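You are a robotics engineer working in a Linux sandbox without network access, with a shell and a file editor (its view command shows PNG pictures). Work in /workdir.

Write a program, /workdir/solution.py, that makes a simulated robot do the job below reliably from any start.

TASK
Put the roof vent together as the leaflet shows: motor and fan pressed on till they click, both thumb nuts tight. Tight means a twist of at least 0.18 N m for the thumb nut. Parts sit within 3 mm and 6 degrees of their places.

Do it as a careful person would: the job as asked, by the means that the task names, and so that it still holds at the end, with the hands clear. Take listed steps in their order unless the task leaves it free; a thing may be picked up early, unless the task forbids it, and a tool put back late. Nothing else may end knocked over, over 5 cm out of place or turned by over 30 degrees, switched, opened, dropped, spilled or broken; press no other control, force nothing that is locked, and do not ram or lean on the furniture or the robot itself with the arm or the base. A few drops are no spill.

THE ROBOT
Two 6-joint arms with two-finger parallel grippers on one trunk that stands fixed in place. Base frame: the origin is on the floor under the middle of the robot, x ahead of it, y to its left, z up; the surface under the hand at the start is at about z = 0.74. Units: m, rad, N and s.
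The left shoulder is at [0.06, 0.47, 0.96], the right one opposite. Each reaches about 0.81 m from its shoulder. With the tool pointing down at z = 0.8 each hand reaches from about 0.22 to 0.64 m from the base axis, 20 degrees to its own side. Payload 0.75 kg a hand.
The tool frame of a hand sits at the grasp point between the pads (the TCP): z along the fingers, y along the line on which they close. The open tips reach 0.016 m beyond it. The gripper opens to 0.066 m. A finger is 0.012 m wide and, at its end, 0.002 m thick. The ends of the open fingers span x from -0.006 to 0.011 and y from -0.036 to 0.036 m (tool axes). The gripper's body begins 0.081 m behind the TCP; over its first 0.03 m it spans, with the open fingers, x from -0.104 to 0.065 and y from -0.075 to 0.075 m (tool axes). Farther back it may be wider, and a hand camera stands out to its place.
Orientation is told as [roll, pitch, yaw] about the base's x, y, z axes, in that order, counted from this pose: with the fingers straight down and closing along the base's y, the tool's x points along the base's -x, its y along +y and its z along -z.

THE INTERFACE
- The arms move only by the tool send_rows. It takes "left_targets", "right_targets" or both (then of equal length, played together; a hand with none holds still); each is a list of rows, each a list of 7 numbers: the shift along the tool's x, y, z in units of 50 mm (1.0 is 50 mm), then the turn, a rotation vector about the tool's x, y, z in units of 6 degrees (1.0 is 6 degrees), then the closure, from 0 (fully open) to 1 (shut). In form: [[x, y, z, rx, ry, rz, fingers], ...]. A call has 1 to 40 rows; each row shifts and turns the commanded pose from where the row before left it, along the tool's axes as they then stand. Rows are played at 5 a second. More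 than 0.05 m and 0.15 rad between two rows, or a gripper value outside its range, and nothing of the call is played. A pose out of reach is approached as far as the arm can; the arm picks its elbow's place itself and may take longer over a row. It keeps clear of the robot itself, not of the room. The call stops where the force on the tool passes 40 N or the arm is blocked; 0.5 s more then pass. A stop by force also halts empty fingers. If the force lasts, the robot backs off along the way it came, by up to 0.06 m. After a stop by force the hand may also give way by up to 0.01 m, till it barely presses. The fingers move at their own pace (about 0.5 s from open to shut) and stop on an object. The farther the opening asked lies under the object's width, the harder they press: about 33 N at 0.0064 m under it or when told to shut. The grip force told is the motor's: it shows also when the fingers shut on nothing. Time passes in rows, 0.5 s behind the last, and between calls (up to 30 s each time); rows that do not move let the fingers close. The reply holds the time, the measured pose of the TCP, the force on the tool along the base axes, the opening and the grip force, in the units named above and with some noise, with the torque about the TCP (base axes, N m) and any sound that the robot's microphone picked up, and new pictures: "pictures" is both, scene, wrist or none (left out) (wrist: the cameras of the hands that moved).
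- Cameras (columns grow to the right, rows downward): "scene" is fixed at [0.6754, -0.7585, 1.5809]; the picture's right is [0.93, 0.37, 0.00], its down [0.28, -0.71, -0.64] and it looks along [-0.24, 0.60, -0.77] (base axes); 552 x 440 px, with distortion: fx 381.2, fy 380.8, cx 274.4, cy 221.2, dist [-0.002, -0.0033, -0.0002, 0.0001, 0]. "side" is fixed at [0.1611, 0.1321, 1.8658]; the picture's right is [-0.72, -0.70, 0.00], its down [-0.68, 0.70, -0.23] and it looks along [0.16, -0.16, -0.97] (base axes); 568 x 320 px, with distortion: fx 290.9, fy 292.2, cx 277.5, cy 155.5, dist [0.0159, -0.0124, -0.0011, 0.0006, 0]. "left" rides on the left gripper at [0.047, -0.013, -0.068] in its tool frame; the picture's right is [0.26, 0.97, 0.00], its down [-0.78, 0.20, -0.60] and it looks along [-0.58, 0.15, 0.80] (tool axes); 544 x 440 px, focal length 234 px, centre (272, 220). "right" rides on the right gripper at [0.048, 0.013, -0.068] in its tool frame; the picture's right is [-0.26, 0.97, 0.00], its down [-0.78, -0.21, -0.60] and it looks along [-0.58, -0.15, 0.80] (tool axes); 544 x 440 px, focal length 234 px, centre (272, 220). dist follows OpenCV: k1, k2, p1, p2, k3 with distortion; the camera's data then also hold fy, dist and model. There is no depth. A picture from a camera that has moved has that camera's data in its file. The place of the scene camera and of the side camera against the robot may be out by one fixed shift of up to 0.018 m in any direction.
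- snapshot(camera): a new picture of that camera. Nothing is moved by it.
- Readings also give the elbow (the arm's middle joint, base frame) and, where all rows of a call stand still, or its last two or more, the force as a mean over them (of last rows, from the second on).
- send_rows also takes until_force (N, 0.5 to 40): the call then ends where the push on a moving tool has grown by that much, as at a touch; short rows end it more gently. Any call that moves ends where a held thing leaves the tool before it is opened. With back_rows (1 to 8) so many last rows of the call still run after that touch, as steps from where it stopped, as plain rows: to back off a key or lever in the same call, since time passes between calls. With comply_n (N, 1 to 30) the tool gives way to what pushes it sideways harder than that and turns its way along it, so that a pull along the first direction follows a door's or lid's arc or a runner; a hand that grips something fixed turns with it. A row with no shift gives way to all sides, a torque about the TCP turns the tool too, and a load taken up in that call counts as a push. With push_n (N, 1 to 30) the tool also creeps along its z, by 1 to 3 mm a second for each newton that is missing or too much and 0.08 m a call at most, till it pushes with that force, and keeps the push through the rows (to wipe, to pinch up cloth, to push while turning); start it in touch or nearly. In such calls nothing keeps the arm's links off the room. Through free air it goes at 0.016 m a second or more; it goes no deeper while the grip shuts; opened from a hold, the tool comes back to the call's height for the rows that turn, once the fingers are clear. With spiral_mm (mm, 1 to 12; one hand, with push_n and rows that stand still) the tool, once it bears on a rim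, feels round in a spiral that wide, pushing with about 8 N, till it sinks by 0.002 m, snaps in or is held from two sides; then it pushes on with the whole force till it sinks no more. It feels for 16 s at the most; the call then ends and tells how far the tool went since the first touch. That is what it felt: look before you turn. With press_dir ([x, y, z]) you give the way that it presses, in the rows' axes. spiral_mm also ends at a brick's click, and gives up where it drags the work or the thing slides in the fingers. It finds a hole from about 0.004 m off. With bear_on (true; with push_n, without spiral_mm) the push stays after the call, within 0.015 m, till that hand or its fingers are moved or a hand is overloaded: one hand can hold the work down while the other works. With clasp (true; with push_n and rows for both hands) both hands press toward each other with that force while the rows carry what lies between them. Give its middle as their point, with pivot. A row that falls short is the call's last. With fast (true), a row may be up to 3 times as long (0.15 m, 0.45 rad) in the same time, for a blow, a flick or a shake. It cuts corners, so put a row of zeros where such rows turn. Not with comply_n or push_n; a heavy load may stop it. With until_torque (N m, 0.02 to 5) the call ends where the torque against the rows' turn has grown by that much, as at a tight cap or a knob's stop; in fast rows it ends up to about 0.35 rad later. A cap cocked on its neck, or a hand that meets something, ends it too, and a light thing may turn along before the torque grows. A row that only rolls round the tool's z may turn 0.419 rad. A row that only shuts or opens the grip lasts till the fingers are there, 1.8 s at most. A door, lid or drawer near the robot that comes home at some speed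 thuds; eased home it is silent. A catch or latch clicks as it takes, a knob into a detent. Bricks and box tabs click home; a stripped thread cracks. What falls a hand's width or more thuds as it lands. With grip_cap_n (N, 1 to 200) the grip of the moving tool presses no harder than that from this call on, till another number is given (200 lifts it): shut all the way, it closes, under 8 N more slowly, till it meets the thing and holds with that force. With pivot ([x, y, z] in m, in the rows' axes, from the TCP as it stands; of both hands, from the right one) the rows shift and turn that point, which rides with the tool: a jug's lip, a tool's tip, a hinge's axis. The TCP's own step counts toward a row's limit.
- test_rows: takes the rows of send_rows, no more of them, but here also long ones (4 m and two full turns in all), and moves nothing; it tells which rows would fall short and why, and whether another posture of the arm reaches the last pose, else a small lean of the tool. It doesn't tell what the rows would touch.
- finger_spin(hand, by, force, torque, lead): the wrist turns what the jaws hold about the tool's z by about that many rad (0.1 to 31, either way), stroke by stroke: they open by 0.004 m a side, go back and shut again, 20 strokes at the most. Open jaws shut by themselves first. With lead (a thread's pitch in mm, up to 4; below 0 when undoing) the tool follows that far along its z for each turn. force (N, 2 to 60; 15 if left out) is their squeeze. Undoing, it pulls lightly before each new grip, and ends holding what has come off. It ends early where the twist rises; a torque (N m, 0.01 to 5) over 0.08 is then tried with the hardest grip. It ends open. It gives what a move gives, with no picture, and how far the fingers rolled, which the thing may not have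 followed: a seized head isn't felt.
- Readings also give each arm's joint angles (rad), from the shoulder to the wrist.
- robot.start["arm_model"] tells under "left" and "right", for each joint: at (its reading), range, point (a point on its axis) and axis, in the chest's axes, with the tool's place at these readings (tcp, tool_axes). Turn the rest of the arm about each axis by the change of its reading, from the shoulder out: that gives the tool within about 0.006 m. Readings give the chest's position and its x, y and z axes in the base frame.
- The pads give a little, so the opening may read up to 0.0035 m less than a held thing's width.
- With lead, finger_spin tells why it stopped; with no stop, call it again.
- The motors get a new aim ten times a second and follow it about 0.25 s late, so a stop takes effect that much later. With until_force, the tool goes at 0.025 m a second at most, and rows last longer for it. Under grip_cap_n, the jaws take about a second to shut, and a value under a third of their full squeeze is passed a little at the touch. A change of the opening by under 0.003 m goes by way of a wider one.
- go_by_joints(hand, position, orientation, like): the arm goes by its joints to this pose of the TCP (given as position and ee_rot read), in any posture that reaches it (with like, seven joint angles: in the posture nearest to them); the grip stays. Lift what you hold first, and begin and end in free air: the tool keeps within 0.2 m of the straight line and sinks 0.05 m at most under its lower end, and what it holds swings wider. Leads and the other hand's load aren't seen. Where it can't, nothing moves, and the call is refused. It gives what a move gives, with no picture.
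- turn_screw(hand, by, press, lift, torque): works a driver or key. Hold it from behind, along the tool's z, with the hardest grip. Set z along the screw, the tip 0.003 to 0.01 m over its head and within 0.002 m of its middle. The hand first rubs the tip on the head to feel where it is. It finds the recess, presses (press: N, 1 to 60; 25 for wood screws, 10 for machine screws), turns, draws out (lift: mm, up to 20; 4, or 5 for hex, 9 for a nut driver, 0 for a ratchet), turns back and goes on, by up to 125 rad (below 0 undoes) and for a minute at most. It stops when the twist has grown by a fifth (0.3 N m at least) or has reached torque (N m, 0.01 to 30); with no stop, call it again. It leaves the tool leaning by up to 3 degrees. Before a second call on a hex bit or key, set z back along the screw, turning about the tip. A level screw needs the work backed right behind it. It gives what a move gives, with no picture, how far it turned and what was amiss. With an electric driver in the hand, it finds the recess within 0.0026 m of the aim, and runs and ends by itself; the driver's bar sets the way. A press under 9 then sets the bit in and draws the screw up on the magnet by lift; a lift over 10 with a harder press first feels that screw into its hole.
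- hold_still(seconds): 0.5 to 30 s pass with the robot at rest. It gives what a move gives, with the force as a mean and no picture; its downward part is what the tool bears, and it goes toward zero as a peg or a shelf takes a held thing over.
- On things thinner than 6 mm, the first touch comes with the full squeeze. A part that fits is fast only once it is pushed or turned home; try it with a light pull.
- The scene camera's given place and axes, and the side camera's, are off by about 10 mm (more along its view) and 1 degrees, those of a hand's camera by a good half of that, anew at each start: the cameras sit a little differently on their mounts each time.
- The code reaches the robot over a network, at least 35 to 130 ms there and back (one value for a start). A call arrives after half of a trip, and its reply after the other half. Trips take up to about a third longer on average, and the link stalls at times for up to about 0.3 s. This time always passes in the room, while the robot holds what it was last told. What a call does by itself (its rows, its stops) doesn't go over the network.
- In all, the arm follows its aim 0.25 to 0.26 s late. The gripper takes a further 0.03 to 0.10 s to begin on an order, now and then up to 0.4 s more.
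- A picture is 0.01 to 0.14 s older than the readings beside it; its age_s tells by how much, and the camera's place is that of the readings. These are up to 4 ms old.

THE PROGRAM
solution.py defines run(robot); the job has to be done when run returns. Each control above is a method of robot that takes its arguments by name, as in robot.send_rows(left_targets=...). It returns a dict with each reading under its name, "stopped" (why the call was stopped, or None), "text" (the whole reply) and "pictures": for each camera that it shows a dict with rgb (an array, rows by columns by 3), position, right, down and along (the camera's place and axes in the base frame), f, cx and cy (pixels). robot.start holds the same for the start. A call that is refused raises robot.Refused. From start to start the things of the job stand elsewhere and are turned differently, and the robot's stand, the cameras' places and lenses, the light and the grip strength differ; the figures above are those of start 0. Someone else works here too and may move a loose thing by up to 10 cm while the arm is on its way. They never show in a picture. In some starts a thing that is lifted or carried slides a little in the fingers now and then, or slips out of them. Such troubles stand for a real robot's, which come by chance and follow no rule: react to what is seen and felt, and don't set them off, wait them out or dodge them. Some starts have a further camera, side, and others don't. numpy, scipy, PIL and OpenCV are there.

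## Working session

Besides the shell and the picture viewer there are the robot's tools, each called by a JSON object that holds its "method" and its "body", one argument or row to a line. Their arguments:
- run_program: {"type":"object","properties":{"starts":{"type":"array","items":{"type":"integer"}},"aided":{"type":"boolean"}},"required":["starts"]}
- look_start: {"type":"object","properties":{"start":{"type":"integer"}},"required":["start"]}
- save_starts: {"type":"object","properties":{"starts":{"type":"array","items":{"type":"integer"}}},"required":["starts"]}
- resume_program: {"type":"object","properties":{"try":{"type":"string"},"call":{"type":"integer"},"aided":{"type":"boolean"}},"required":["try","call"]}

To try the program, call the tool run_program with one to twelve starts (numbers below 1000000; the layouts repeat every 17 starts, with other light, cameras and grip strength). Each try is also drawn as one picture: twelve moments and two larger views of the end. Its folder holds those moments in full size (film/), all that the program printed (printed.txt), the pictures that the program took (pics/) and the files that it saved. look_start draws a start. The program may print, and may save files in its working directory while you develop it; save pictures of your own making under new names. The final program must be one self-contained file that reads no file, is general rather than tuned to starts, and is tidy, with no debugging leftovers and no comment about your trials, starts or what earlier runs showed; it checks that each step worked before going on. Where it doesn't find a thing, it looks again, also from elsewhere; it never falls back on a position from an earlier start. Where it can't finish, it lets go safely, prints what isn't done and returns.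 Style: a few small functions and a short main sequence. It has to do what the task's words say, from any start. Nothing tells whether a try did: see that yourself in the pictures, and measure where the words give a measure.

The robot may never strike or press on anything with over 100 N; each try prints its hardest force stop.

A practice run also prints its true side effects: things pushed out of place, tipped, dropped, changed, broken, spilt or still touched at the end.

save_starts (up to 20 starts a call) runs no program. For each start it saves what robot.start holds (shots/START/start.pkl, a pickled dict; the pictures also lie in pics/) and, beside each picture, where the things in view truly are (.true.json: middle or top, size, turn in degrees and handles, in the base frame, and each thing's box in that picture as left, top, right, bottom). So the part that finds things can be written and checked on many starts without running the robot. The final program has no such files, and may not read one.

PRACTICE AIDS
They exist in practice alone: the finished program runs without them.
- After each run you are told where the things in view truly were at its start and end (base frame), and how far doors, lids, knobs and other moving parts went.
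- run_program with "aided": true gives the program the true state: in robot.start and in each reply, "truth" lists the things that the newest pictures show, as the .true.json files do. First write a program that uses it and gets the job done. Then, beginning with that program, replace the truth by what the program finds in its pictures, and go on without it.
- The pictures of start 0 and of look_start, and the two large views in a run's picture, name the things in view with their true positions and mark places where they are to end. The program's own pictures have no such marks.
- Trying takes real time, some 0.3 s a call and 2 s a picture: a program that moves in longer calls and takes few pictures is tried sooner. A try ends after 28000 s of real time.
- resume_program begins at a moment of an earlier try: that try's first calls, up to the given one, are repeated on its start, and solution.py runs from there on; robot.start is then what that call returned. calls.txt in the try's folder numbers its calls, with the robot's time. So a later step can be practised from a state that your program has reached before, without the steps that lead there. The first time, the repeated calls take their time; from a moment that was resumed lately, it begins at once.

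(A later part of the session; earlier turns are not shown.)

{"method": "run_program", "body": {
  "starts": [272,273,274,275,277,278,279,280,281,282,284,285]
}}

```text
start 272: the program ran to its end; ended at 1769 s after 1439 calls; force stops 0; side effects: none; picture: runs/059_start272/film.png
truly, at the start (base frame, m): vent base middle [0.505, 0.007, 0.794], turned -100.0 degrees; fly screen middle [0.498, 0.261, 0.749], turned 87.0 degrees; vent dome middle [0.492, -0.404, 0.765], turned -122.0 degrees; spacer middle [0.355, -0.145, 0.76], turned -21.0 degrees; spacer middle [0.303, -0.414, 0.76], turned -37.0 degrees; fan motor middle [0.372, 0.171, 0.76], turned -45.0 degrees; fan middle [0.342, 0.301, 0.753], turned 92.0 degrees; thumb nut middle [0.313, 0.023, 0.747], turned -31.0 degrees; thumb nut middle [0.299, -0.16, 0.747], turned 30.0 degrees
truly, at the end (base frame, m): vent base middle [0.334, 0.004, 0.794], turned -102.0 degrees; fly screen middle [0.334, 0.003, 0.758], turned 86.0 degrees; vent dome middle [0.333, 0.003, 0.845], turned -101.0 degrees; spacer middle [0.35, 0.084, 0.81], turned -4.0 degrees; spacer middle [0.317, -0.077, 0.81], turned 7.0 degrees; fan motor middle [0.334, 0.004, 0.788], turned -89.0 degrees; fan middle [0.334, 0.005, 0.81], turned 66.0 degrees; thumb nut middle [0.35, 0.084, 0.842], turned -119.0 degrees; thumb nut middle [0.317, -0.077, 0.842], turned 68.0 degrees
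The vent is put together.

start 273: the program ran to its end; ended at 1946 s after 1677 calls; force stops 0; side effects: none; picture: runs/059_start273/film.png
truly, at the start (base frame, m): vent base middle [0.535, -0.027, 0.794], turned -95.0 degrees; fly screen middle [0.44, 0.182, 0.749], turned -76.0 degrees; vent dome middle [0.665, -0.328, 0.765], turned -177.0 degrees; spacer middle [0.367, 0.083, 0.76], turned 94.0 degrees; spacer middle [0.388, -0.025, 0.76], turned 114.0 degrees; fan motor middle [0.305, -0.019, 0.76], turned 104.0 degrees; fan middle [0.584, 0.406, 0.753], turned -134.0 degrees; thumb nut middle [0.44, -0.219, 0.747], turned 55.0 degrees; thumb nut middle [0.373, -0.461, 0.747], turned -139.0 degrees
truly, at the end (base frame, m): vent base middle [0.355, -0.015, 0.794], turned -87.0 degrees; fly screen middle [0.355, -0.015, 0.758], turned -5.0 degrees; vent dome middle [0.354, -0.016, 0.845], turned -87.0 degrees; spacer middle [0.35, 0.067, 0.81], turned 83.0 degrees; fan motor middle [0.355, -0.015, 0.788], turned 85.0 degrees; fan middle [0.353, -0.015, 0.81], turned 175.0 degrees; thumb nut middle [0.35, 0.067, 0.842], turned 75.0 degrees; thumb nut middle [0.359, -0.097, 0.842], turned -115.0 degrees
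The vent is put together.

start 274: the program ran to its end; ended at 1884 s after 1637 calls; force stops 0; side effects: none; picture: runs/059_start274/film.png
truly, at the start (base frame, m): vent base middle [0.474, 0.087, 0.794], turned 84.0 degrees; fly screen middle [0.496, 0.324, 0.749], turned -87.0 degrees; vent dome middle [0.544, -0.27, 0.765], turned 6.0 degrees; spacer middle [0.635, -0.077, 0.76], turned 35.0 degrees; spacer middle [0.339, -0.252, 0.76], turned -79.0 degrees; fan motor middle [0.273, 0.093, 0.76], turned -155.0 degrees; fan middle [0.345, 0.409, 0.753], turned -160.0 degrees; thumb nut middle [0.508, -0.069, 0.747], turned 5.0 degrees; thumb nut middle [0.343, -0.09, 0.747], turned 164.0 degrees
truly, at the end (base frame, m): vent base middle [0.359, -0.008, 0.794], turned 88.0 degrees; fly screen middle [0.359, -0.008, 0.758], turned -140.0 degrees; vent dome middle [0.36, -0.007, 0.845], turned 88.0 degrees; spacer middle [0.362, 0.074, 0.81], turned 38.0 degrees; spacer middle [0.356, -0.09, 0.81], turned -39.0 degrees; fan motor middle [0.359, -0.008, 0.788], turned -143.0 degrees; fan middle [0.357, -0.007, 0.81], turned 153.0 degrees; thumb nut middle [0.361, 0.074, 0.842], turned -77.0 degrees; thumb nut middle [0.356, -0.09, 0.842], turned -166.0 degrees
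The vent is put together.

start 275: the program ran to its end; ended at 1348 s after 1205 calls; force stops 0; side effects: none; picture: runs/059_start275/film.png
truly, at the start (base frame, m): vent base middle [0.452, -0.05, 0.794], turned -89.0 degrees; fly screen middle [0.529, 0.163, 0.749], turned -9.0 degrees; vent dome middle [0.527, -0.394, 0.765], turned -170.0 degrees; spacer middle [0.319, -0.26, 0.76], turned -171.0 degrees; spacer middle [0.301, 0.023, 0.76], turned 159.0 degrees; fan motor middle [0.342, 0.153, 0.76], turned 167.0 degrees; fan middle [0.357, 0.299, 0.753], turned -111.0 degrees; thumb nut middle [0.298, -0.128, 0.747], turned -164.0 degrees; thumb nut middle [0.55, -0.198, 0.747], turned -124.0 degrees
truly, at the end (base frame, m): vent base middle [0.352, 0.013, 0.794], turned -97.0 degrees; fly screen middle [0.353, 0.013, 0.758], turned -19.0 degrees; vent dome middle [0.352, 0.015, 0.845], turned -98.0 degrees; spacer middle [0.362, 0.095, 0.81], turned 123.0 degrees; fan motor middle [0.352, 0.013, 0.788], turned -175.0 degrees; fan middle [0.351, 0.012, 0.81], turned -141.0 degrees; thumb nut middle [0.362, 0.095, 0.848], turned -107.0 degrees; thumb nut middle [0.342, -0.068, 0.842], turned -125.0 degrees
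Trouble with the nut: the hand did not get round the nut
Stopped: row 1 steps farther than a row can; nothing moved
Not done: tighten a nut, tighten a nut

start 277: the program ran to its end; ended at 2093 s after 1710 calls; force stops 0; side effects: none; picture: runs/059_start277/film.png
truly, at the start (base frame, m): vent base middle [0.519, -0.019, 0.794], turned -165.0 degrees; fly screen middle [0.438, 0.193, 0.749], turned -88.0 degrees; vent dome middle [0.457, -0.359, 0.765], turned 1.0 degrees; spacer middle [0.296, 0.159, 0.76], turned 115.0 degrees; spacer middle [0.287, -0.288, 0.76], turned -175.0 degrees; fan motor middle [0.337, 0.033, 0.76], turned 142.0 degrees; fan middle [0.384, 0.355, 0.753], turned 59.0 degrees; thumb nut middle [0.356, -0.093, 0.747], turned -136.0 degrees; thumb nut middle [0.315, -0.147, 0.747], turned -150.0 degrees
truly, at the end (base frame, m): vent base middle [0.321, 0.011, 0.794], turned -114.0 degrees; fly screen middle [0.321, 0.01, 0.758], turned -157.0 degrees; vent dome middle [0.322, 0.011, 0.845], turned 66.0 degrees; spacer middle [0.288, -0.064, 0.81], turned -151.0 degrees; fan motor middle [0.321, 0.011, 0.788], turned 126.0 degrees; fan middle [0.322, 0.011, 0.81], turned 21.0 degrees; thumb nut middle [0.288, -0.065, 0.842], turned 175.0 degrees; thumb nut middle [0.353, 0.086, 0.842], turned -169.0 degrees
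The vent is put together.

start 278: the program ran to its end; ended at 1937 s after 1582 calls; force stops 0; side effects: none; picture: runs/059_start278/film.png
truly, at the start (base frame, m): vent base middle [0.475, 0.1, 0.794], turned -90.0 degrees; fly screen middle [0.489, 0.329, 0.749], turned -62.0 degrees; vent dome middle [0.484, -0.282, 0.765], turned -175.0 degrees; spacer middle [0.541, -0.047, 0.76], turned 18.0 degrees; spacer middle [0.584, -0.063, 0.76], turned -126.0 degrees; fan motor middle [0.287, 0.388, 0.76], turned 124.0 degrees; fan middle [0.486, 0.519, 0.753], turned 36.0 degrees; thumb nut middle [0.298, 0.067, 0.747], turned -110.0 degrees; thumb nut middle [0.347, 0.082, 0.747], turned -179.0 degrees
truly, at the end (base frame, m): vent base middle [0.338, -0.009, 0.794], turned -78.0 degrees; fly screen middle [0.338, -0.008, 0.758], turned -142.0 degrees; vent dome middle [0.34, -0.01, 0.845], turned -78.0 degrees; spacer middle [0.322, 0.071, 0.81], turned 70.0 degrees; spacer middle [0.355, -0.089, 0.81], turned -71.0 degrees; fan motor middle [0.338, -0.009, 0.788], turned 115.0 degrees; fan middle [0.34, -0.01, 0.81], turned -32.0 degrees; thumb nut middle [0.355, -0.089, 0.842], turned -141.0 degrees; thumb nut middle [0.322, 0.071, 0.842], turned 103.0 degrees
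Trouble with the screen: the screen is not where it was
The vent is put together.

start 279: the program ran to its end; ended at 1810 s after 1606 calls; force stops 0; side effects: none; picture: runs/059_start279/film.png
truly, at the start (base frame, m): vent base middle [0.412, -0.005, 0.794], turned 93.0 degrees; fly screen middle [0.458, 0.279, 0.749], turned -171.0 degrees; vent dome middle [0.425, -0.25, 0.765], turned 97.0 degrees; spacer middle [0.552, 0.025, 0.76], turned 143.0 degrees; spacer middle [0.28, 0.043, 0.76], turned -25.0 degrees; fan motor middle [0.325, 0.177, 0.76], turned -152.0 degrees; fan middle [0.303, 0.366, 0.753], turned 143.0 degrees; thumb nut middle [0.318, -0.408, 0.747], turned -33.0 degrees; thumb nut middle [0.224, -0.214, 0.747], turned 95.0 degrees; leaflet middle [0.738, -0.022, 0.873], turned -96.0 degrees
truly, at the end (base frame, m): vent base middle [0.351, 0.009, 0.794], turned 86.0 degrees; fly screen middle [0.351, 0.009, 0.758], turned 123.0 degrees; vent dome middle [0.351, 0.008, 0.845], turned 87.0 degrees; spacer middle [0.346, -0.073, 0.81], turned 103.0 degrees; spacer middle [0.356, 0.09, 0.81], turned -46.0 degrees; fan motor middle [0.351, 0.009, 0.788], turned -133.0 degrees; fan middle [0.35, 0.011, 0.81], turned 108.0 degrees; thumb nut middle [0.345, -0.073, 0.842], turned -21.0 degrees; thumb nut middle [0.356, 0.091, 0.842], turned -131.0 degrees
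Trouble with the dome: stopped in row 1 (right hand): the held thing left the tool; the commanded pose is now the measured one
The vent is put together.

start 280: the program ran to its end; ended at 2211 s after 1847 calls; force stops 0; side effects: none; picture: runs/059_start280/film.png
truly, at the start (base frame, m): vent base middle [0.549, -0.025, 0.794], turned 174.0 degrees; fly screen middle [0.599, 0.168, 0.749], turned -102.0 degrees; vent dome middle [0.495, -0.469, 0.765], turned -79.0 degrees; spacer middle [0.318, 0.081, 0.76], turned -71.0 degrees; spacer middle [0.297, 0.138, 0.76], turned 93.0 degrees; fan motor middle [0.372, 0.13, 0.76], turned 157.0 degrees; fan middle [0.418, 0.247, 0.753], turned 30.0 degrees; thumb nut middle [0.428, -0.177, 0.747], turned 36.0 degrees; thumb nut middle [0.44, -0.3, 0.747], turned 62.0 degrees
truly, at the end (base frame, m): vent base middle [0.314, -0.015, 0.794], turned 117.0 degrees; fly screen middle [0.314, -0.016, 0.758], turned 157.0 degrees; vent dome middle [0.314, -0.014, 0.845], turned -63.0 degrees; spacer middle [0.277, 0.058, 0.81], turned -93.0 degrees; spacer middle [0.351, -0.089, 0.81], turned 69.0 degrees; fan motor middle [0.314, -0.015, 0.788], turned 102.0 degrees; fan middle [0.316, -0.015, 0.81], turned -1.0 degrees; thumb nut middle [0.277, 0.058, 0.842], turned 25.0 degrees; thumb nut middle [0.351, -0.089, 0.842], turned 75.0 degrees
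Trouble with the screen: the screen is not where it was
The vent is put together.

start 281: the program ran to its end; ended at 1978 s after 1598 calls; force stops 0; side effects: none; picture: runs/059_start281/film.png
truly, at the start (base frame, m): vent base middle [0.471, 0.001, 0.794], turned -115.0 degrees; fly screen middle [0.557, 0.252, 0.749], turned 93.0 degrees; vent dome middle [0.556, -0.353, 0.765], turned -29.0 degrees; spacer middle [0.435, -0.17, 0.76], turned -90.0 degrees; spacer middle [0.308, -0.049, 0.76], turned -176.0 degrees; fan motor middle [0.284, 0.007, 0.76], turned 159.0 degrees; fan middle [0.4, 0.253, 0.753], turned 20.0 degrees; thumb nut middle [0.33, -0.312, 0.747], turned -55.0 degrees; thumb nut middle [0.364, -0.251, 0.747], turned -175.0 degrees
truly, at the end (base frame, m): vent base middle [0.342, -0.007, 0.794], turned -90.0 degrees; fly screen middle [0.343, -0.006, 0.758], turned 36.0 degrees; vent dome middle [0.342, -0.006, 0.845], turned 89.0 degrees; spacer middle [0.342, 0.075, 0.81], turned -56.0 degrees; spacer middle [0.341, -0.088, 0.81], turned -102.0 degrees; fan motor middle [0.342, -0.007, 0.788], turned 143.0 degrees; fan middle [0.344, -0.007, 0.81], turned -12.0 degrees; thumb nut middle [0.342, -0.089, 0.842], turned -52.0 degrees; thumb nut middle [0.343, 0.075, 0.842], turned -167.0 degrees
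Trouble with the nut: the hand did not get round the nut
The vent is put together.

start 282: the program ran to its end; ended at 1892 s after 1671 calls; force stops 0; side effects: none; picture: runs/059_start282/film.png
truly, at the start (base frame, m): vent base middle [0.442, -0.016, 0.794], turned 174.0 degrees; fly screen middle [0.617, 0.282, 0.749], turned -95.0 degrees; vent dome middle [0.392, -0.39, 0.765], turned 10.0 degrees; spacer middle [0.418, -0.228, 0.76], turned 50.0 degrees; spacer middle [0.275, 0.052, 0.76], turned 173.0 degrees; fan motor middle [0.446, 0.19, 0.76], turned 143.0 degrees; fan middle [0.351, 0.319, 0.753], turned -138.0 degrees; thumb nut middle [0.328, -0.228, 0.747], turned -179.0 degrees; thumb nut middle [0.283, -0.15, 0.747], turned -28.0 degrees; leaflet middle [0.746, -0.08, 0.873], turned -71.0 degrees
truly, at the end (base frame, m): vent base middle [0.322, -0.015, 0.794], turned 108.0 degrees; fly screen middle [0.322, -0.016, 0.758], turned 124.0 degrees; vent dome middle [0.322, -0.015, 0.845], turned 108.0 degrees; spacer middle [0.348, -0.093, 0.81], turned 117.0 degrees; fan motor middle [0.322, -0.015, 0.788], turned 153.0 degrees; fan middle [0.32, -0.015, 0.81], turned 180.0 degrees; thumb nut middle [0.348, -0.093, 0.842], turned -161.0 degrees; thumb nut middle [0.296, 0.063, 0.842], turned -16.0 degrees
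The vent is put together.

start 284: the program ran to its end; ended at 2173 s after 1904 calls; force stops 0; side effects: none; picture: runs/059_start284/film.png
truly, at the start (base frame, m): vent base middle [0.517, 0.182, 0.794], turned -178.0 degrees; fly screen middle [0.612, 0.391, 0.749], turned -90.0 degrees; vent dome middle [0.537, -0.092, 0.765], turned -167.0 degrees; spacer middle [0.376, 0.106, 0.76], turned -18.0 degrees; spacer middle [0.358, -0.268, 0.76], turned -129.0 degrees; fan motor middle [0.489, 0.365, 0.76], turned -39.0 degrees; fan middle [0.369, 0.368, 0.753], turned -93.0 degrees; thumb nut middle [0.312, 0.043, 0.747], turned -90.0 degrees; thumb nut middle [0.326, -0.027, 0.747], turned -94.0 degrees
truly, at the end (base frame, m): vent base middle [0.333, 0.018, 0.794], turned -103.0 degrees; fly screen middle [0.333, 0.019, 0.758], turned -95.0 degrees; vent dome middle [0.332, 0.017, 0.845], turned -103.0 degrees; spacer middle [0.351, 0.097, 0.81], turned -17.0 degrees; spacer middle [0.314, -0.062, 0.81], turned -102.0 degrees; fan motor middle [0.333, 0.018, 0.788], turned -81.0 degrees; fan middle [0.332, 0.017, 0.81], turned -132.0 degrees; thumb nut middle [0.352, 0.098, 0.842], turned -175.0 degrees; thumb nut middle [0.314, -0.062, 0.842], turned -87.0 degrees
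Trouble with the nut: the nut is not where it was
Trouble with the nut: the hand did not get round the nut
The vent is put together.

start 285: the program ran to its end; ended at 2055 s after 1768 calls; force stops 0; side effects: none; picture: runs/059_start285/film.png
truly, at the start (base frame, m): vent base middle [0.528, -0.044, 0.794], turned -176.0 degrees; fly screen middle [0.552, 0.225, 0.749], turned -89.0 degrees; vent dome middle [0.553, -0.355, 0.765], turned 135.0 degrees; spacer middle [0.279, -0.114, 0.76], turned -105.0 degrees; spacer middle [0.383, 0.08, 0.76], turned 27.0 degrees; fan motor middle [0.303, 0.125, 0.76], turned 53.0 degrees; fan middle [0.366, 0.292, 0.753], turned 59.0 degrees; thumb nut middle [0.299, -0.251, 0.747], turned -123.0 degrees; thumb nut middle [0.382, 0.025, 0.747], turned -91.0 degrees
truly, at the end (base frame, m): vent base middle [0.34, 0.009, 0.794], turned -107.0 degrees; fly screen middle [0.34, 0.009, 0.758], turned -29.0 degrees; vent dome middle [0.34, 0.008, 0.845], turned 73.0 degrees; spacer middle [0.317, -0.07, 0.81], turned -76.0 degrees; spacer middle [0.363, 0.087, 0.81], turned -17.0 degrees; fan motor middle [0.34, 0.009, 0.788], turned 111.0 degrees; fan middle [0.341, 0.01, 0.81], turned 33.0 degrees; thumb nut middle [0.317, -0.07, 0.842], turned -138.0 degrees; thumb nut middle [0.363, 0.087, 0.842], turned -12.0 degrees
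The vent is put together.
```

```bash
cd /workdir; cp solution.py final_059.py; cp -r src src_059; sed -n 560,800p solution.py
```

```text
    rated = [(rate(where), where) for where in poses]
    for spread in 0.8 ** np.arange(12):
        rated = sorted(rated, key=lambda one: -one[0])[:int(2 + 10 * spread)]
        for k, (merit, where) in enumerate(rated):
            for _ in range(14):
                size = spread * chance.random(6).round()
                other = turned(where, *np.split(chance.normal(0, size * np.repeat([3 * MM, 12 * DEG], 3)), 2))
                rated[k] = merit, where = max((merit, where), (rate(other), other), key=lambda one: one[0])
    best = max(rated, key=lambda one: one[0])[1]
    return max((best @ pose(turn=(0, 0, yaw)) for yaw in np.arange(0, PERIOD.get(part.kind, DEG), 2 * DEG)), key=rate)


# ---------------------------------------------------------------- moving

DOWN = np.diag([-1.0, 1, -1, 1])
WRIST, PAD = np.array([0, 0, -0.2]), np.array([3, 0, 11]) * MM
REACH, SAG, STIFFNESS = 0.582, 8 * MM, 240
# The grip's full force, and one at which the fan can give way as it clicks and does not wrench the motor off (N).
HARD, SOFT = 200, 11
# The push that is read in free air after a way down (N), and the share of the joints' friction that shows in it.
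SINKING, SHOWN = 1.4, 0.42
# For each joint: the least step for which it is led through its slack, and half of that slack.
SLACK = np.array([[0.025, np.inf, np.inf, np.inf, np.inf, 0.15], [0.2, 0, 0, 0, 0, 0.3]]) * DEG
# The hand as boxes in the tool frame: x from and to, half width, z from and to (mm). The first two open with it.
BOXES = np.array([[-8, 13, 10, -5, 17], [-25, 28, 30, -81, -5], [25, 72, 40, -111, -52], [-104, 65, 75, -200, -81]])
# Points all over the hand behind its fingertips.
HULL = np.vstack([list(itertools.product(np.linspace(x0, x1, 5), np.linspace(-1, 1, 5) * max(half, 50), ends))
                  for x0, x1, half, *ends in BOXES[1:]]) * MM


def clearance(points, opening):
    """The gap between the hand, opened so far, and these points in its frame."""
    (x, y, z), boxes = points.T, BOXES * MM + np.outer([1, 1, 0, 0], [0, 0, opening / 2, 0, 0])
    return min(norm(np.maximum([np.maximum(x0 - x, x - x1), abs(y) - half, np.maximum(z0 - z, z - z1)], 0),
                    axis=0).min(initial=1) for x0, x1, half, z0, z1 in boxes)


class Arm:
    """One arm with its hand and camera. Goals are true poses; the aim is what the robot was told."""

    def __init__(self, robot, side, belief):
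        self.robot, self.side, self.sign = robot, side, 1 if side == 'left' else -1
        self.hand = Hand(belief, robot.start['arm_model'][side], np.array(robot.start['chest position']))
        self.shoulder, self.sounds, self.idle = self.hand.mounting[:3, 3], [], []
        self.spin = np.sign(self.hand.axes[5] @ self.hand.tool[:3, 2])
        self.note(robot.start)
        shot = robot.start['pictures'][side]
        camera = pose(shot['position'], turn_of(np.transpose([shot['right'], shot['down'], shot['along']])))
        self.camera = Frame(belief, self.hand, inv(self.reading) @ camera, [5 * MM] * 3 + [0.6 * DEG] * 3)
        self.aim, self.doubt, self.adrift = self.reading, 1.0, False
        self.closure, self.cap, self.hanging = 0.0, HARD, 0.0
        self.rest = self.tool(np.array([0.27, 0.48 * self.sign, 1.0]))

    def note(self, reply):
        """Takes over the readings of a reply."""
        hand, side = self.hand, self.side
        turn = Rotation.from_euler('xyz', reply[side + '_ee_rot']).as_rotvec()
        self.reply, self.reading = reply, pose(reply[side + '_position'], turn) @ DOWN
        self.push, self.twist = reply[side + '_force'][2], -self.reading[:3, 2] @ reply[side + '_ft_torque']
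        self.sounds += re.findall('snap|click|pop|crack', str(reply.get('heard')))
        hand.joints = hand.solve(inv(hand.mounting) @ self.reading, np.delete(reply[side + '_joint angles'], 2))
        hand.opening = reply[side + '_grip_width']
        hand.nudge(np.zeros(6))

    def snapshot(self):
        self.play([self.aim], pictures='wrist')
        return self.reply['pictures'][self.side]

    def heading(self, point):
        return np.arctan2(point[1] - self.shoulder[1], point[0] - self.shoulder[0])

    def tool(self, point, lean=0.0, swing=0.0, twist=0.0):
        """The tool at a point: leaning away from the shoulder, swung about the vertical, twisted about its axis."""
        return (pose(point, (0, 0, self.heading(point) + swing)) @ pose(turn=(0, -lean, 0))
                @ pose(turn=(0, 0, twist)) @ DOWN)

    def stretch(self, goal):
        """The share of the arm's reach that a pose takes."""
        return norm(apply(goal, WRIST) - self.hand.parent.pose()[:3, 3]) / REACH

    def within_reach(self, goal):
        """The pose, drawn level toward the shoulder as far as the arm's length demands."""
        arm = apply(goal, WRIST) - self.hand.parent.pose()[:3, 3]
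        excess = 1 - np.sqrt((1.025 * REACH) ** 2 - arm[2] ** 2) / norm(arm[:2])
        return pose(-max(excess, 0) * arm * [1, 1, 0]) @ goal

    def joints_for(self, goal):
        """The joint readings at which the tool truly has that pose."""
        hand = self.hand
        start = hand.joints + [0, 0, 0, 0, 0, self.spin * turn_of(inv(hand.pose()) @ goal)[2]]
        return wrapped(hand.solve(inv(hand.parent.pose()) @ goal, start) - hand.offsets).clip(-2.95, 2.95)

    def aimed_joints(self):
        return self.hand.solve(inv(self.hand.mounting) @ self.aim, self.hand.joints)

    def aim_at(self, joints):
        return self.hand.mounting @ self.hand.chain(joints)[0]

    def rows(self, aims):
        steps = [inv(before) @ after for before, after in zip([self.aim] + aims, aims)]
        return [np.r_[step[:3, 3] / 0.05, turn_of(step) / (6 * DEG), self.closure].tolist() for step in steps]

    def can_take(self, goal):
        """Whether the arm gets down to that pose with its wrist bent and clear of the robot's body."""
        joints = self.joints_for(pose((-8 * MM, 0, -5 * MM)) @ goal)
        if not 0.2 < joints[4] < 2.1 or abs(joints[3]) > 1.5 or abs(joints[5]) > 2.8:
            return False
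        aims = [self.aim_at(self.joints_for(self.within_reach(up(0.15) @ goal))), self.aim_at(joints)]
        return 'body' not in self.robot.test_rows(**{self.side + '_targets': self.rows(aims)})['text']

    def play(self, aims, **options):
        """Sends the rows that lead through these aims; tells whether they ran out without the torque growing."""
        for first in range(0, len(aims), 40):
            batch = aims[first:first + 40]
            self.note(self.robot.send_rows(**{self.side + '_targets': self.rows(batch)}, **options))
            self.aim, stopped = batch[-1], self.reply['stopped']
            if stopped or 'out of reach' in self.reply['text']:
                self.aim, self.adrift = self.reading, True
                if 'torque grew' not in str(stopped):
                    raise Trouble(stopped or 'a pose is out of reach')
                return False
        return True

    def way(self, goal):
        """The poses that the tool passes when it moves to the goal."""
        hand = self.hand
        turns = np.linspace(hand.joints, self.joints_for(self.within_reach(goal)), 30) + hand.offsets
        return [placed(hand.parent.pose() @ hand.chain(joints)[0], point)
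                for joints, point in zip(turns, np.linspace(hand.pose()[:3, 3], goal[:3, 3], 30))]

    def move(self, goal, speed=0.2):
        """Goes along a straight line to the goal, with the tool turning as the joints would turn it."""
        first, last = self.aimed_joints(), self.joints_for(self.within_reach(up(SAG) @ goal))
        begin, end = self.aim, self.aim_at(last)
        way, poses = (end - begin)[:3, 3], [self.aim_at(joints) for joints in np.linspace(first, last, 9)]
        turn = max(8 * norm(turn_of(inv(before) @ after)) for before, after in zip(poses, poses[1:]))
        turn = max(turn, np.abs(last - first)[[3, 5]].sum() / 1.5)
        count = int(max(norm(way) * 5 / speed, turn / 0.09)) + 1
        self.play([placed(self.aim_at(first + share * (last - first)), begin[:3, 3] + share * way)
                   for share in np.arange(1, count + 1) / count])

    def steer(self, goal, point, drop):
        """One short step down and toward the goal, with the joints led through their slack."""
        hand, here = self.hand, self.hand.pose()
        turn = turn_of(goal @ inv(here))
        turn[:2] *= 0.5 * (norm(turn[:2]) > 0.8 * DEG)
        at = apply(here, point)
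        miss = np.clip(apply(goal, point) - at, -15 * MM, 15 * MM)
        wanted = np.r_[0.65 * miss[:2], -drop, 0.1 * np.clip(turn, -2.5 * DEG, 2.5 * DEG)]
        moves = np.diag([1, 1, 1, 0.1, 0.1, 0.1]) @ adjoint(pose(-at)) @ hand.twists()
        step = np.linalg.solve(moves.T @ moves + 1.5e-4 * np.eye(6), moves.T @ wanted)
        lead = wrapped(self.aimed_joints() - hand.joints)
        lead = np.where((abs(step) > SLACK[0]) & (lead * np.sign(step) < SLACK[1]), SLACK[1] * np.sign(step), lead)
        self.play([self.aim_at(hand.joints + step + lead)])

    def aim_with(self, force):
        """The aim at which the soft joints make the tool exert that much more force."""
        tool, twists = self.hand.chain(self.hand.joints)
        return self.aim_at(self.aimed_joints() + twists.T @ np.r_[force, np.cross(tool[:3, 3], force)] / STIFFNESS)

    def bear(self):
        """Makes the hand rest lightly on what it has just gripped, also if only friction kept it from rising."""
        self.play([self.aim_with([0, 0, min(self.hanging - SINKING, 0) / SHOWN])])

    def press(self, force):
        """Pushes straight down with that force and lets up."""
        aims = [self.aim_with([0, 0, -part]) for part in np.linspace(0, force, 9)]
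        self.play(aims + aims[-1:] * 2)
        self.play(aims[::-2])

    def wiggle(self, radius):
        """Leads the hand once round a level circle about its aim."""
        ring = circle(radius, 10)
        self.play([pose(point) @ self.aim for point in (*ring, ring[0], np.zeros(3))])

    def roll(self, angle, rate, **options):
        """Turns the hand about the line through the middle of its pads."""
        count = int(abs(angle) / rate) + 1
        return self.play([self.aim @ pose(PAD, (0, 0, angle * k / count)) @ pose(-PAD) for k in range(1, count + 1)],
                         **options)

    def jump(self, aim):
        """Goes by the joints, which also makes the aim known exactly."""
        like = np.insert(self.hand.joints, 2, 0).tolist() if self.adrift else None
        turn = Rotation.from_matrix((aim @ DOWN)[:3, :3]).as_euler('xyz').tolist()
        with contextlib.suppress(self.robot.Refused):
            self.note(self.robot.go_by_joints(hand=self.side, position=aim[:3, 3].tolist(), orientation=turn,
                                              **({'like': like} if like else {})))
            self.aim, self.adrift = aim, False

    def rise(self, height):
        """Goes straight up, at first in short steps that keep the hand from swerving."""
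        start = self.hand.pose()
        for _ in range(10):
            if self.hand.pose()[2, 3] < start[2, 3] + 0.018:
                self.steer(start, PAD, -5 * MM)
        self.move(up(height) @ start, 0.1)
        if self.adrift:
            self.jump(self.aim)

    def grip(self, opening, cap=HARD):
        self.closure, self.hanging, self.cap = float(np.clip(1 - opening / 0.066, 0, 1)), self.push, cap
        self.play([self.aim] * 2, grip_cap_n=cap)


# ---------------------------------------------------------------- finding the parts

# Places on an arm's side of the table that its camera looks at, each with the tool's lean in degrees.
SWEEP = ((0.26, 0.14, -5), (0.42, 0.06, 10), (0.6, 0.17, 15), (0.58, 0.46, 15), (0.42, 0.36, 0), (0.26, 0.42, -15))
# The gap that a load keeps to what it is carried over, and how far ahead a fallen part can still be picked up.
GAP, FARTHEST = 0.028, 0.64


class Scene:
    """The arms and the parts, and the ways of looking at them."""

    def __init__(self, robot):
        self.robot, self.belief = robot, Belief(6 + len(KINDS))
        self.arms = [Arm(robot, side, self.belief) for side in ('left', 'right')]
        self.parts = [Part(self.belief, kind) for kind in KINDS]
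        self.base, self.twists = self.parts[0], itertools.cycle((0, 35, -35))

    def missing(self):
        return [part for part in self.parts if not part.known and part not in self.base.fitted]

    def ground(self, points, reach, part=None):
        """For each point, how high the table or the other parts stand within that reach of it, seen from above."""
        tops = np.array([[0, 0, TABLE, 9]] + [
            [*apply(other.pose(), np.array([x, 0, top])) + [0, 0, radius * norm(other.pose()[:2, 2])], radius]
            for other in self.parts if other.known and other is not part for x, _, radius, _, top, _ in other.bulk])
        near = norm(np.atleast_2d(points)[:, None, :2] - tops[:, :2], axis=2) < tops[:, 3] + reach
        return (near * tops[:, 2]).max(axis=1)

    def travel(self, arm, goal):
        """Takes the hand to the goal, well above all parts on the way."""
        way, other = arm.way(goal), self.arms[arm is self.arms[0]]
        if goal is not arm.rest and norm(other.hand.pose()[:3, 3] - other.rest[:3, 3]) > 0.05:
            self.travel(other, other.rest)
        floor = self.ground(np.array(way)[:, :3, 3], 0.14).max() + 0.045
        for end in () if is_near(way[0], goal) else (way[0], goal):
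            if end[2, 3] < floor - 5 * MM:
```

```bash
cd /workdir; ls runs/059_start275; wc -l runs/059_start275/calls.txt; tail -75 runs/059_start275/calls.txt | cut -c1-330; cat dev/pics.py; cat src/z_dev.py; cat mk.sh; cat dev/full.py
```

```text
calls.txt
film
film.png
pics
printed.txt
solution.py
1204 runs/059_start275/calls.txt
1130 1254.0 s send_rows
1131 1254.8 s send_rows
1132 1255.6 s send_rows
1133 1256.7 s send_rows
1134 1257.6 s send_rows
1135 1258.8 s send_rows
1136 1259.5 s send_rows
1137 1266.5 s send_rows
1138 1267.9 s send_rows
1139 1269.3 s send_rows
1140 1270.7 s send_rows
1141 1272.1 s send_rows
1142 1273.4 s send_rows
1143 1274.8 s send_rows
1144 1276.4 s send_rows
1145 1277.8 s send_rows
1146 1279.2 s send_rows
1147 1280.6 s send_rows
1148 1281.9 s send_rows
1149 1283.4 s send_rows
1150 1284.2 s send_rows
1151 1285.1 s send_rows
1152 1285.9 s send_rows
1153 1286.7 s send_rows
1154 1287.4 s send_rows
1155 1288.2 s send_rows
1156 1289.0 s send_rows
1157 1290.0 s send_rows
1158 1290.8 s send_rows
1159 1291.6 s send_rows
1160 1292.8 s send_rows
1161 1293.6 s send_rows
1162 1294.4 s send_rows
1163 1295.2 s send_rows
1164 1296.0 s send_rows
1165 1296.8 s send_rows
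1166 1297.6 s send_rows
1167 1298.3 s send_rows
1168 1299.3 s send_rows
1169 1308.0 s send_rows
1170 1311.5 s send_rows
1171 1312.3 s send_rows
1172 1313.4 s send_rows
1173 1314.2 s send_rows
1174 1315.0 s send_rows
1175 1315.8 s send_rows
1176 1316.5 s send_rows
1177 1317.3 s send_rows
1178 1318.4 s send_rows
1179 1319.2 s send_rows
1180 1320.0 s send_rows
1181 1320.7 s send_rows
1182 1321.8 s send_rows
1183 1322.6 s send_rows
1184 1323.4 s send_rows
1185 1324.2 s send_rows
1186 1325.0 s send_rows
1187 1325.8 s send_rows
1188 1326.6 s send_rows
1189 1327.3 s send_rows
1190 1328.1 s send_rows
1191 1329.0 s send_rows
1192 1329.8 s send_rows
1193 1330.6 s send_rows
1194 1331.4 s send_rows
1195 1332.2 s send_rows
1196 1333.0 s send_rows
1197 1333.7 s send_rows
1198 1334.5 s send_rows
1199 1335.3 s send_rows
1200 1336.3 s send_rows
1201 1337.1 s send_rows
1202 1337.9 s send_rows
1203 1346.5 s send_rows
1204 1347.5 s send_rows
import glob,re,json,sys
num=lambda f:int(re.findall(r'pics/(\d+)_',f)[-1])
run,a,b=sys.argv[1],int(sys.argv[2]),int(sys.argv[3]); out=[]
for f in sorted(glob.glob('runs/%s/pics/*.json'%run),key=num):
    d=json.load(open(f)); p=d.get('position') or d.get('camera',{}).get('position')
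    out.append((num(f),f.split('_')[-1][0],p))
print(run,' '.join('%d%s:%d,%d,%d'%(k,s,p[0]*100,p[1]*100,p[2]*1000-740) for k,s,p in out if (a<k<b)))


# ---- development harness (not part of the final program)
import pickle, time, re
np.set_printoptions(suppress=True, linewidth=170)
LOG = []
final_run = run
NOTES = open('notes.txt', 'w')
def note(*a): print('#%d' % (len(LOG) - 1), *a, file=NOTES, flush=True)
class Logged:
    def __init__(s, robot): s._r = robot; s.start = robot.start; s.Refused = robot.Refused; s.keep('start', {}, robot.start); s.truth = robot.start.get('truth')
    def keep(s, name, kw, r):
        r = dict(r); r['pictures'] = {k: dict(p, rgb=cv2.imencode('.png', np.asarray(p['rgb']))[1]) for k, p in r.get('pictures', {}).items()}
        LOG.append((name, kw, r))
    def __getattr__(s, name):
        def call(**kw):
            r = getattr(s._r, name)(**kw); s.keep(name, kw, r)
            if r.get('truth'): s.truth = r['truth']
            ex = [l for l in r['text'].split('\n') if l and not re.match(r'(left|right)[_ ](pos|ee|force|mean|ft|grip|finger|elbow|joint)|stops so far|chest|time|pic|truth|taken', l)]
            if ex: note(name, ' | '.join(ex)[:600])
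            return r
        return call
def shot(view, things, tag):
    k = len(LOG) - 1; p = list(LOG[k][2]['pictures'].values())[0]; im = cv2.imdecode(p['rgb'], 1)[..., ::-1] if p['rgb'].ndim < 3 else p['rgb'][..., ::-1]
    im = cv2.resize(np.uint8(255 * (im / 255.) ** .7), None, fx=2, fy=2, interpolation=cv2.INTER_CUBIC)
    for t in things:
        for u, v in (view.outline(t, t.pose())[1] + .5) * 2 - .5: cv2.circle(im, (int(u * 16), int(v * 16)), 14, (0, 0, 255), -1, cv2.LINE_AA, 4)
    cv2.imwrite('o%03d_%s_%s.jpg' % (k, tag, things[0].kind), im)
def true_of(robot, name): return [(t['centre'], t['yaw'], t['tilt'], t['foot_top_z'][0]) for t in robot.truth or [] if t['name'].endswith(name)]
def run(robot):
    import traceback
    try: main(Logged(robot))
    except Exception: note(traceback.format_exc()); print(traceback.format_exc()[-300:])
    finally: pickle.dump(LOG, open('log.pkl', 'wb'))

def save(job, name):
    fr = job.belief.frames; idx = lambda f: None if f is None else fr.index(f)
    st = dict(call=len(LOG) - 1, cov=job.belief.cov.copy(), frames=[dict({k: v for k, v in vars(f).items() if k not in ('belief', 'fingers', 'parent', 'fitted')}, parent=idx(f.parent), fitted=[idx(p) for p in getattr(f, 'fitted', [])]) for f in fr],
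              arms=[{k: v for k, v in vars(a).items() if k in ('aim', 'closure', 'cap', 'doubt', 'adrift', 'sounds', 'idle')} for a in job.arms], start=job.start0, site=getattr(job, 'site', None))
    pickle.dump(st, open('state_%s.pkl' % name, 'wb')); note('SAVED', name)
def load(robot, path):
    st = pickle.load(open(path, 'rb')); now = robot.start; robot.start = st['start']; job = new_job(robot); fr = job.belief.frames
    job.belief.cov = st['cov']; job.site = st['site']
    for f, d in zip(fr, st['frames']):
        for k, v in d.items():
            setattr(f, k, v)
        f.parent = None if d['parent'] is None else fr[d['parent']]; f.fitted = [fr[i] for i in d['fitted']]
    for a, d in zip(job.arms, st['arms']): vars(a).update(d); a.note(now)
    return job
def new_job(robot):
    job = Job(robot); job.start0 = robot.start; return job
def build(job):
    for part in job.parts[1:]:
        if part not in job.base.fitted: job.attempt(job.fit, part); save(job, 'step%d' % len(job.base.fitted))
    for nut in job.parts[-2:]: job.attempt(job.tighten, nut)
    job.withdraw(); print('left', job.left_to_do())
#!/bin/bash
# mk.sh dev/xN.py : build an experiment
cd /workdir; cat src/a_model.py src/b_view.py src/c_arm.py src/d_job.py src/z_dev.py $1 > solution.py; python3 -m py_compile solution.py
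def main(robot): final_run(robot)
```

View /workdir/runs/059_start275/film.png

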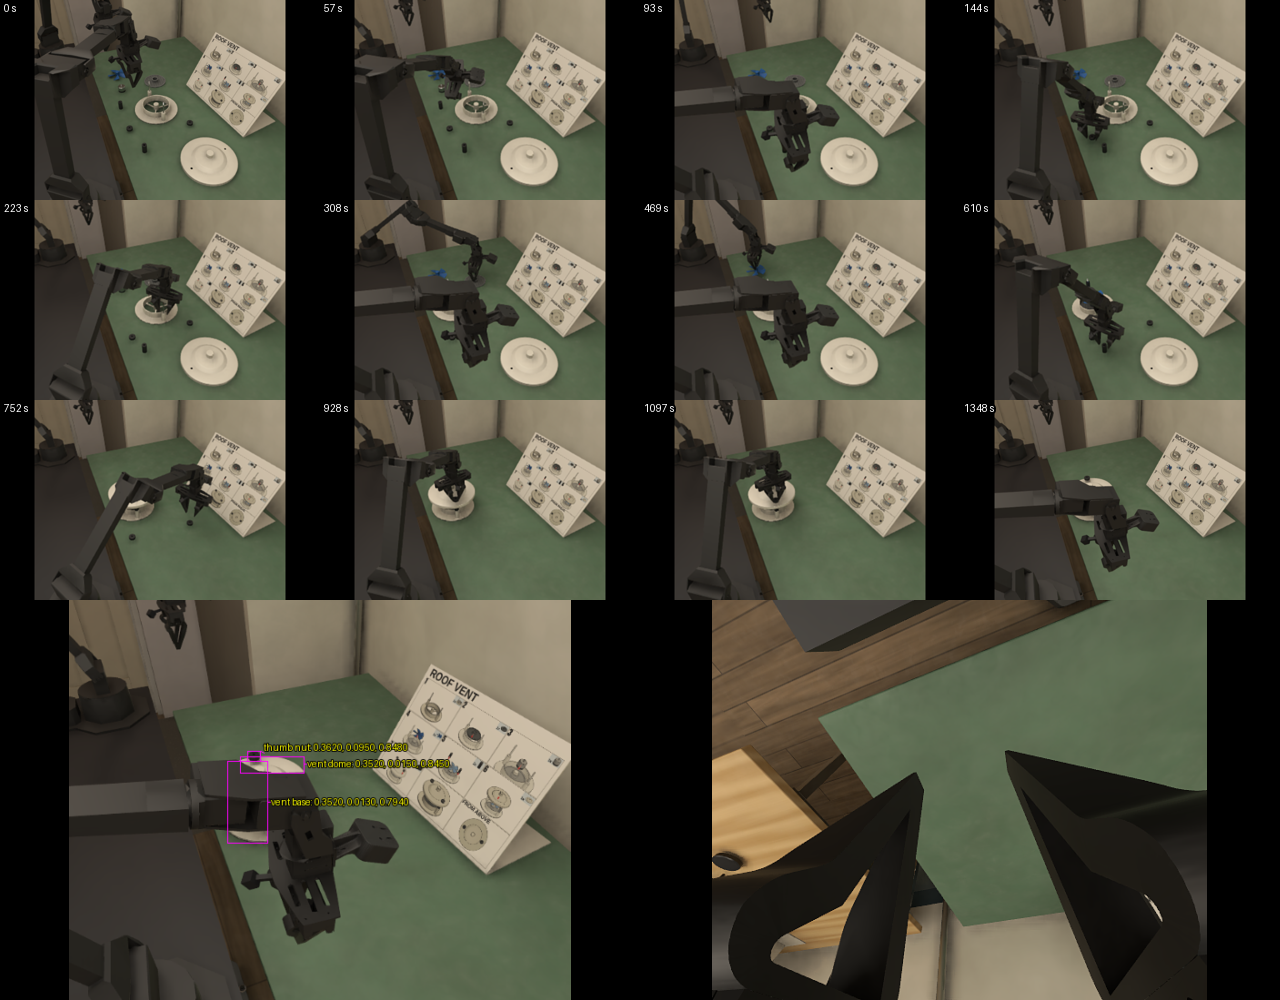

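```bash
cd /workdir; python3 dev/pics.py 059_start275 1080 1300; cat dev/sheet.py; cat dev/strokes.py; ls runs/059_start275/pics | tail -12; cat runs/059_start275/printed.txt
```

```text
059_start275 1087r:40,-6,200 1093r:39,-6,184 1115r:39,-7,209 1123r:40,-6,200 1126r:39,-6,192 1129r:39,-6,187 1148r:39,-7,212 1155r:40,-6,198 1158r:39,-6,192 1162r:40,-6,184 1182r:40,-7,209 1190r:39,-6,197 1194r:40,-7,194 1234r:39,-7,210 1240r:39,-6,199 1244r:40,-7,194
import cv2,glob,numpy as np,re,sys
run,a,b=sys.argv[1],int(sys.argv[2]),int(sys.argv[3]); step=int(sys.argv[4]) if len(sys.argv)>4 else 1
num=lambda f:int(re.findall(r'pics/(\d+)_',f)[-1])
fs=[f for f in sorted(glob.glob('runs/%s/pics/*.png'%run),key=num) if a<=num(f)<=b][::step][:16]
ims=[]
for f in fs:
    im=cv2.imread(f); im=np.uint8(255*(im/255.)**.7); im=cv2.resize(im,(340,275)); cv2.putText(im,f.split('/')[-1],(5,20),0,.6,(0,255,255),2); ims.append(im)
while len(ims)%4: ims.append(ims[0]*0)
cv2.imwrite('view/a.jpg',np.vstack([np.hstack(ims[i:i+4]) for i in range(0,len(ims),4)]))
import sys,glob,pickle,re,numpy as np
np.set_printoptions(suppress=True,linewidth=200)
rows=[]
for pre in sys.argv[1:]:
  for f in sorted(glob.glob('runs/%s*/notes.txt'%pre)):
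    run=f.split('/')[1]; lines=open(f).read().split('\n')
    ks=[int(l.split()[0][1:]) for l in lines if '   roll' in l]
    if not ks: continue
    L=pickle.load(open('runs/%s/log.pkl'%run,'rb'))
    firsts=[k for k in ks if k-1 not in ks]; prev=None
    for k in firsts:
        side='left' if 'left_targets' in L[k][1] else 'right'
        e=k
        while e+1 in ks: e+=1
        z=[L[j][2][side+'_position'][2]*1e3 for j in range(k-3,e+1)]; fz=[L[j][2][side+'_force'][2] for j in range(k-3,e+1)]
        first=side!=prev; prev=side
        rows.append((first,fz[0],fz[1],fz[2],fz[3],z[1]-z[0],z[2]-z[1],z[3]-z[2],max(z[3:])-z[1]))
        if first or rows[-1][-1]>1.5: print(run,k,side,'FIRST' if first else '',np.round(fz[:6],1),np.round(np.array(z[:7])-z[0],1))
r=np.array(rows,float); np.save('/tmp/strokes.npy',r); print(len(r)); print(np.percentile(r[:,1:],[0,5,50,95,100],axis=0).round(1))
979_right.json
979_right.png
981_right.json
981_right.png
988_right.json
988_right.png
992_right.json
992_right.png
994_right.json
994_right.png
998_right.json
998_right.png
Trouble with the nut: the hand did not get round the nut
Stopped: row 1 steps farther than a row can; nothing moved
Not done: tighten a nut, tighten a nut
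```

```bash
cd /workdir; python3 dev/sheet.py 059_start275 1123 1300; ./mk.sh dev/full.py; grep -n "DEV" src/*.py | cut -c1-220
```

```text
src/c_arm.py:159:        note('  pressed', force, self.reply[self.side + '_force'], self.reply[self.side + '_ft_torque'], (self.reading[:3, 3] / MM).round(1), self.sounds)  # DEV
src/d_job.py:78:            note('  sight', thing.kind, round(score, 2), (change[:3, 3] / MM).round(1), (turn_of(change) / DEG).round())  # DEV
src/d_job.py:84:                shot(view, things, 'lost')  # DEV
src/d_job.py:88:        shot(view, things, 'check')  # DEV
src/d_job.py:106:            note('  calibrate', round(seen.score, 2), round(seen.evidence), '->', round(view.match(base, base.pose(), 1).score, 2))  # DEV
src/d_job.py:144:                note('  found', kind, round(merit, 2), part.xy.round(3), round(part.yaw / DEG))  # DEV
src/d_job.py:170:        note('  seat?', round(seen.score, 2), true_of(self.robot, part.kind))  # DEV
src/d_job.py:192:        note('  hunted', part.kind, xy.round(3), where[:3, 3].round(3), where[:3, 2].round(2), [float(round(mean_score(views, part, w), 2)) for w in [where] + [p[0] for p in poses]], true_of(self.robot, 
src/d_job.py:205:        note('  located', part.kind, part.pose()[:3, 3].round(3), part.pose()[:3, 2].round(2))  # DEV
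src/d_job.py:217:        note('  scored', np.round(spots[:12], 2).tolist())  # DEV
src/d_job.py:220:        note('  spots', np.round(spots, 2).tolist())  # DEV
src/d_job.py:300:            note('   down', ((apply(goal(), point) - apply(arm.hand.pose(), point)) / MM).round(1), (turn_of(goal() @ inv(arm.hand.pose())) / DEG).round(1), arm.reply[arm.side + '_force'])  # DEV
src/d_job.py:302:                note('  wiggle', round(-height / MM, 1))  # DEV
src/d_job.py:328:        note('  width', arm.hand.opening, 'miss', (miss / MM).round(1), count)  # DEV
src/d_job.py:352:        note('  held', (part.local[:3, 3] / MM).round(1), (part.local[:2, 2] / DEG).round(1))  # DEV
src/d_job.py:386:                note('TROUBLE', step.__name__, part.kind, trouble)  # DEV
src/d_job.py:436:        note('SHIFT', part.kind, part.xy.round(3), end[:2, 3].round(2), arm.side, 'lean', round(np.arcsin(-first[2, 0]) / DEG), round(np.arcsin(-last[2, 0]) / DEG), round(tilt_of(end) / DEG))  # DEV
src/d_job.py:481:        note('DRAG', arm.side, side, base.xy.round(3), round(base.yaw / DEG), way.round(3), 'lean', round(np.arcsin(-first[2, 0]) / DEG))  # DEV
src/d_job.py:547:        note('FIT', kind, side, arm.side, 'lean', round(np.arcsin(-first[2, 0]) / DEG))  # DEV
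src/d_job.py:556:            note('  depth', round(depth / MM, 1), 'of', round((mouth - seat) / MM), [t for t in true_of(self.robot, kind) if t[0][2] > .755], true_of(self.robot, 'base'))  # DEV
src/d_job.py:597:            note('  stroke', np.round(twists[-1], 2), round(np.median(arm.idle or [0]), 3), round(nut.local[2, 3] / MM, 1), true_of(self.robot, 'nut'), true_of(self.robot, 'base'))  # DEV
src/d_job.py:620:            note('   roll', round(arm.hand.joints[5] / DEG), round(arm.twist, 2), arm.hand.opening, arm.reply[arm.side + '_force'])  # DEV
src/d_job.py:636:        save(self, 'survey')  # DEV
src/d_job.py:638:        save(self, 'base')  # DEV
src/d_job.py:653:    job.start0 = robot.start  # DEV
src/d_job.py:658:            save(job, 'step%d' % len(job.base.fitted))  # DEV
```

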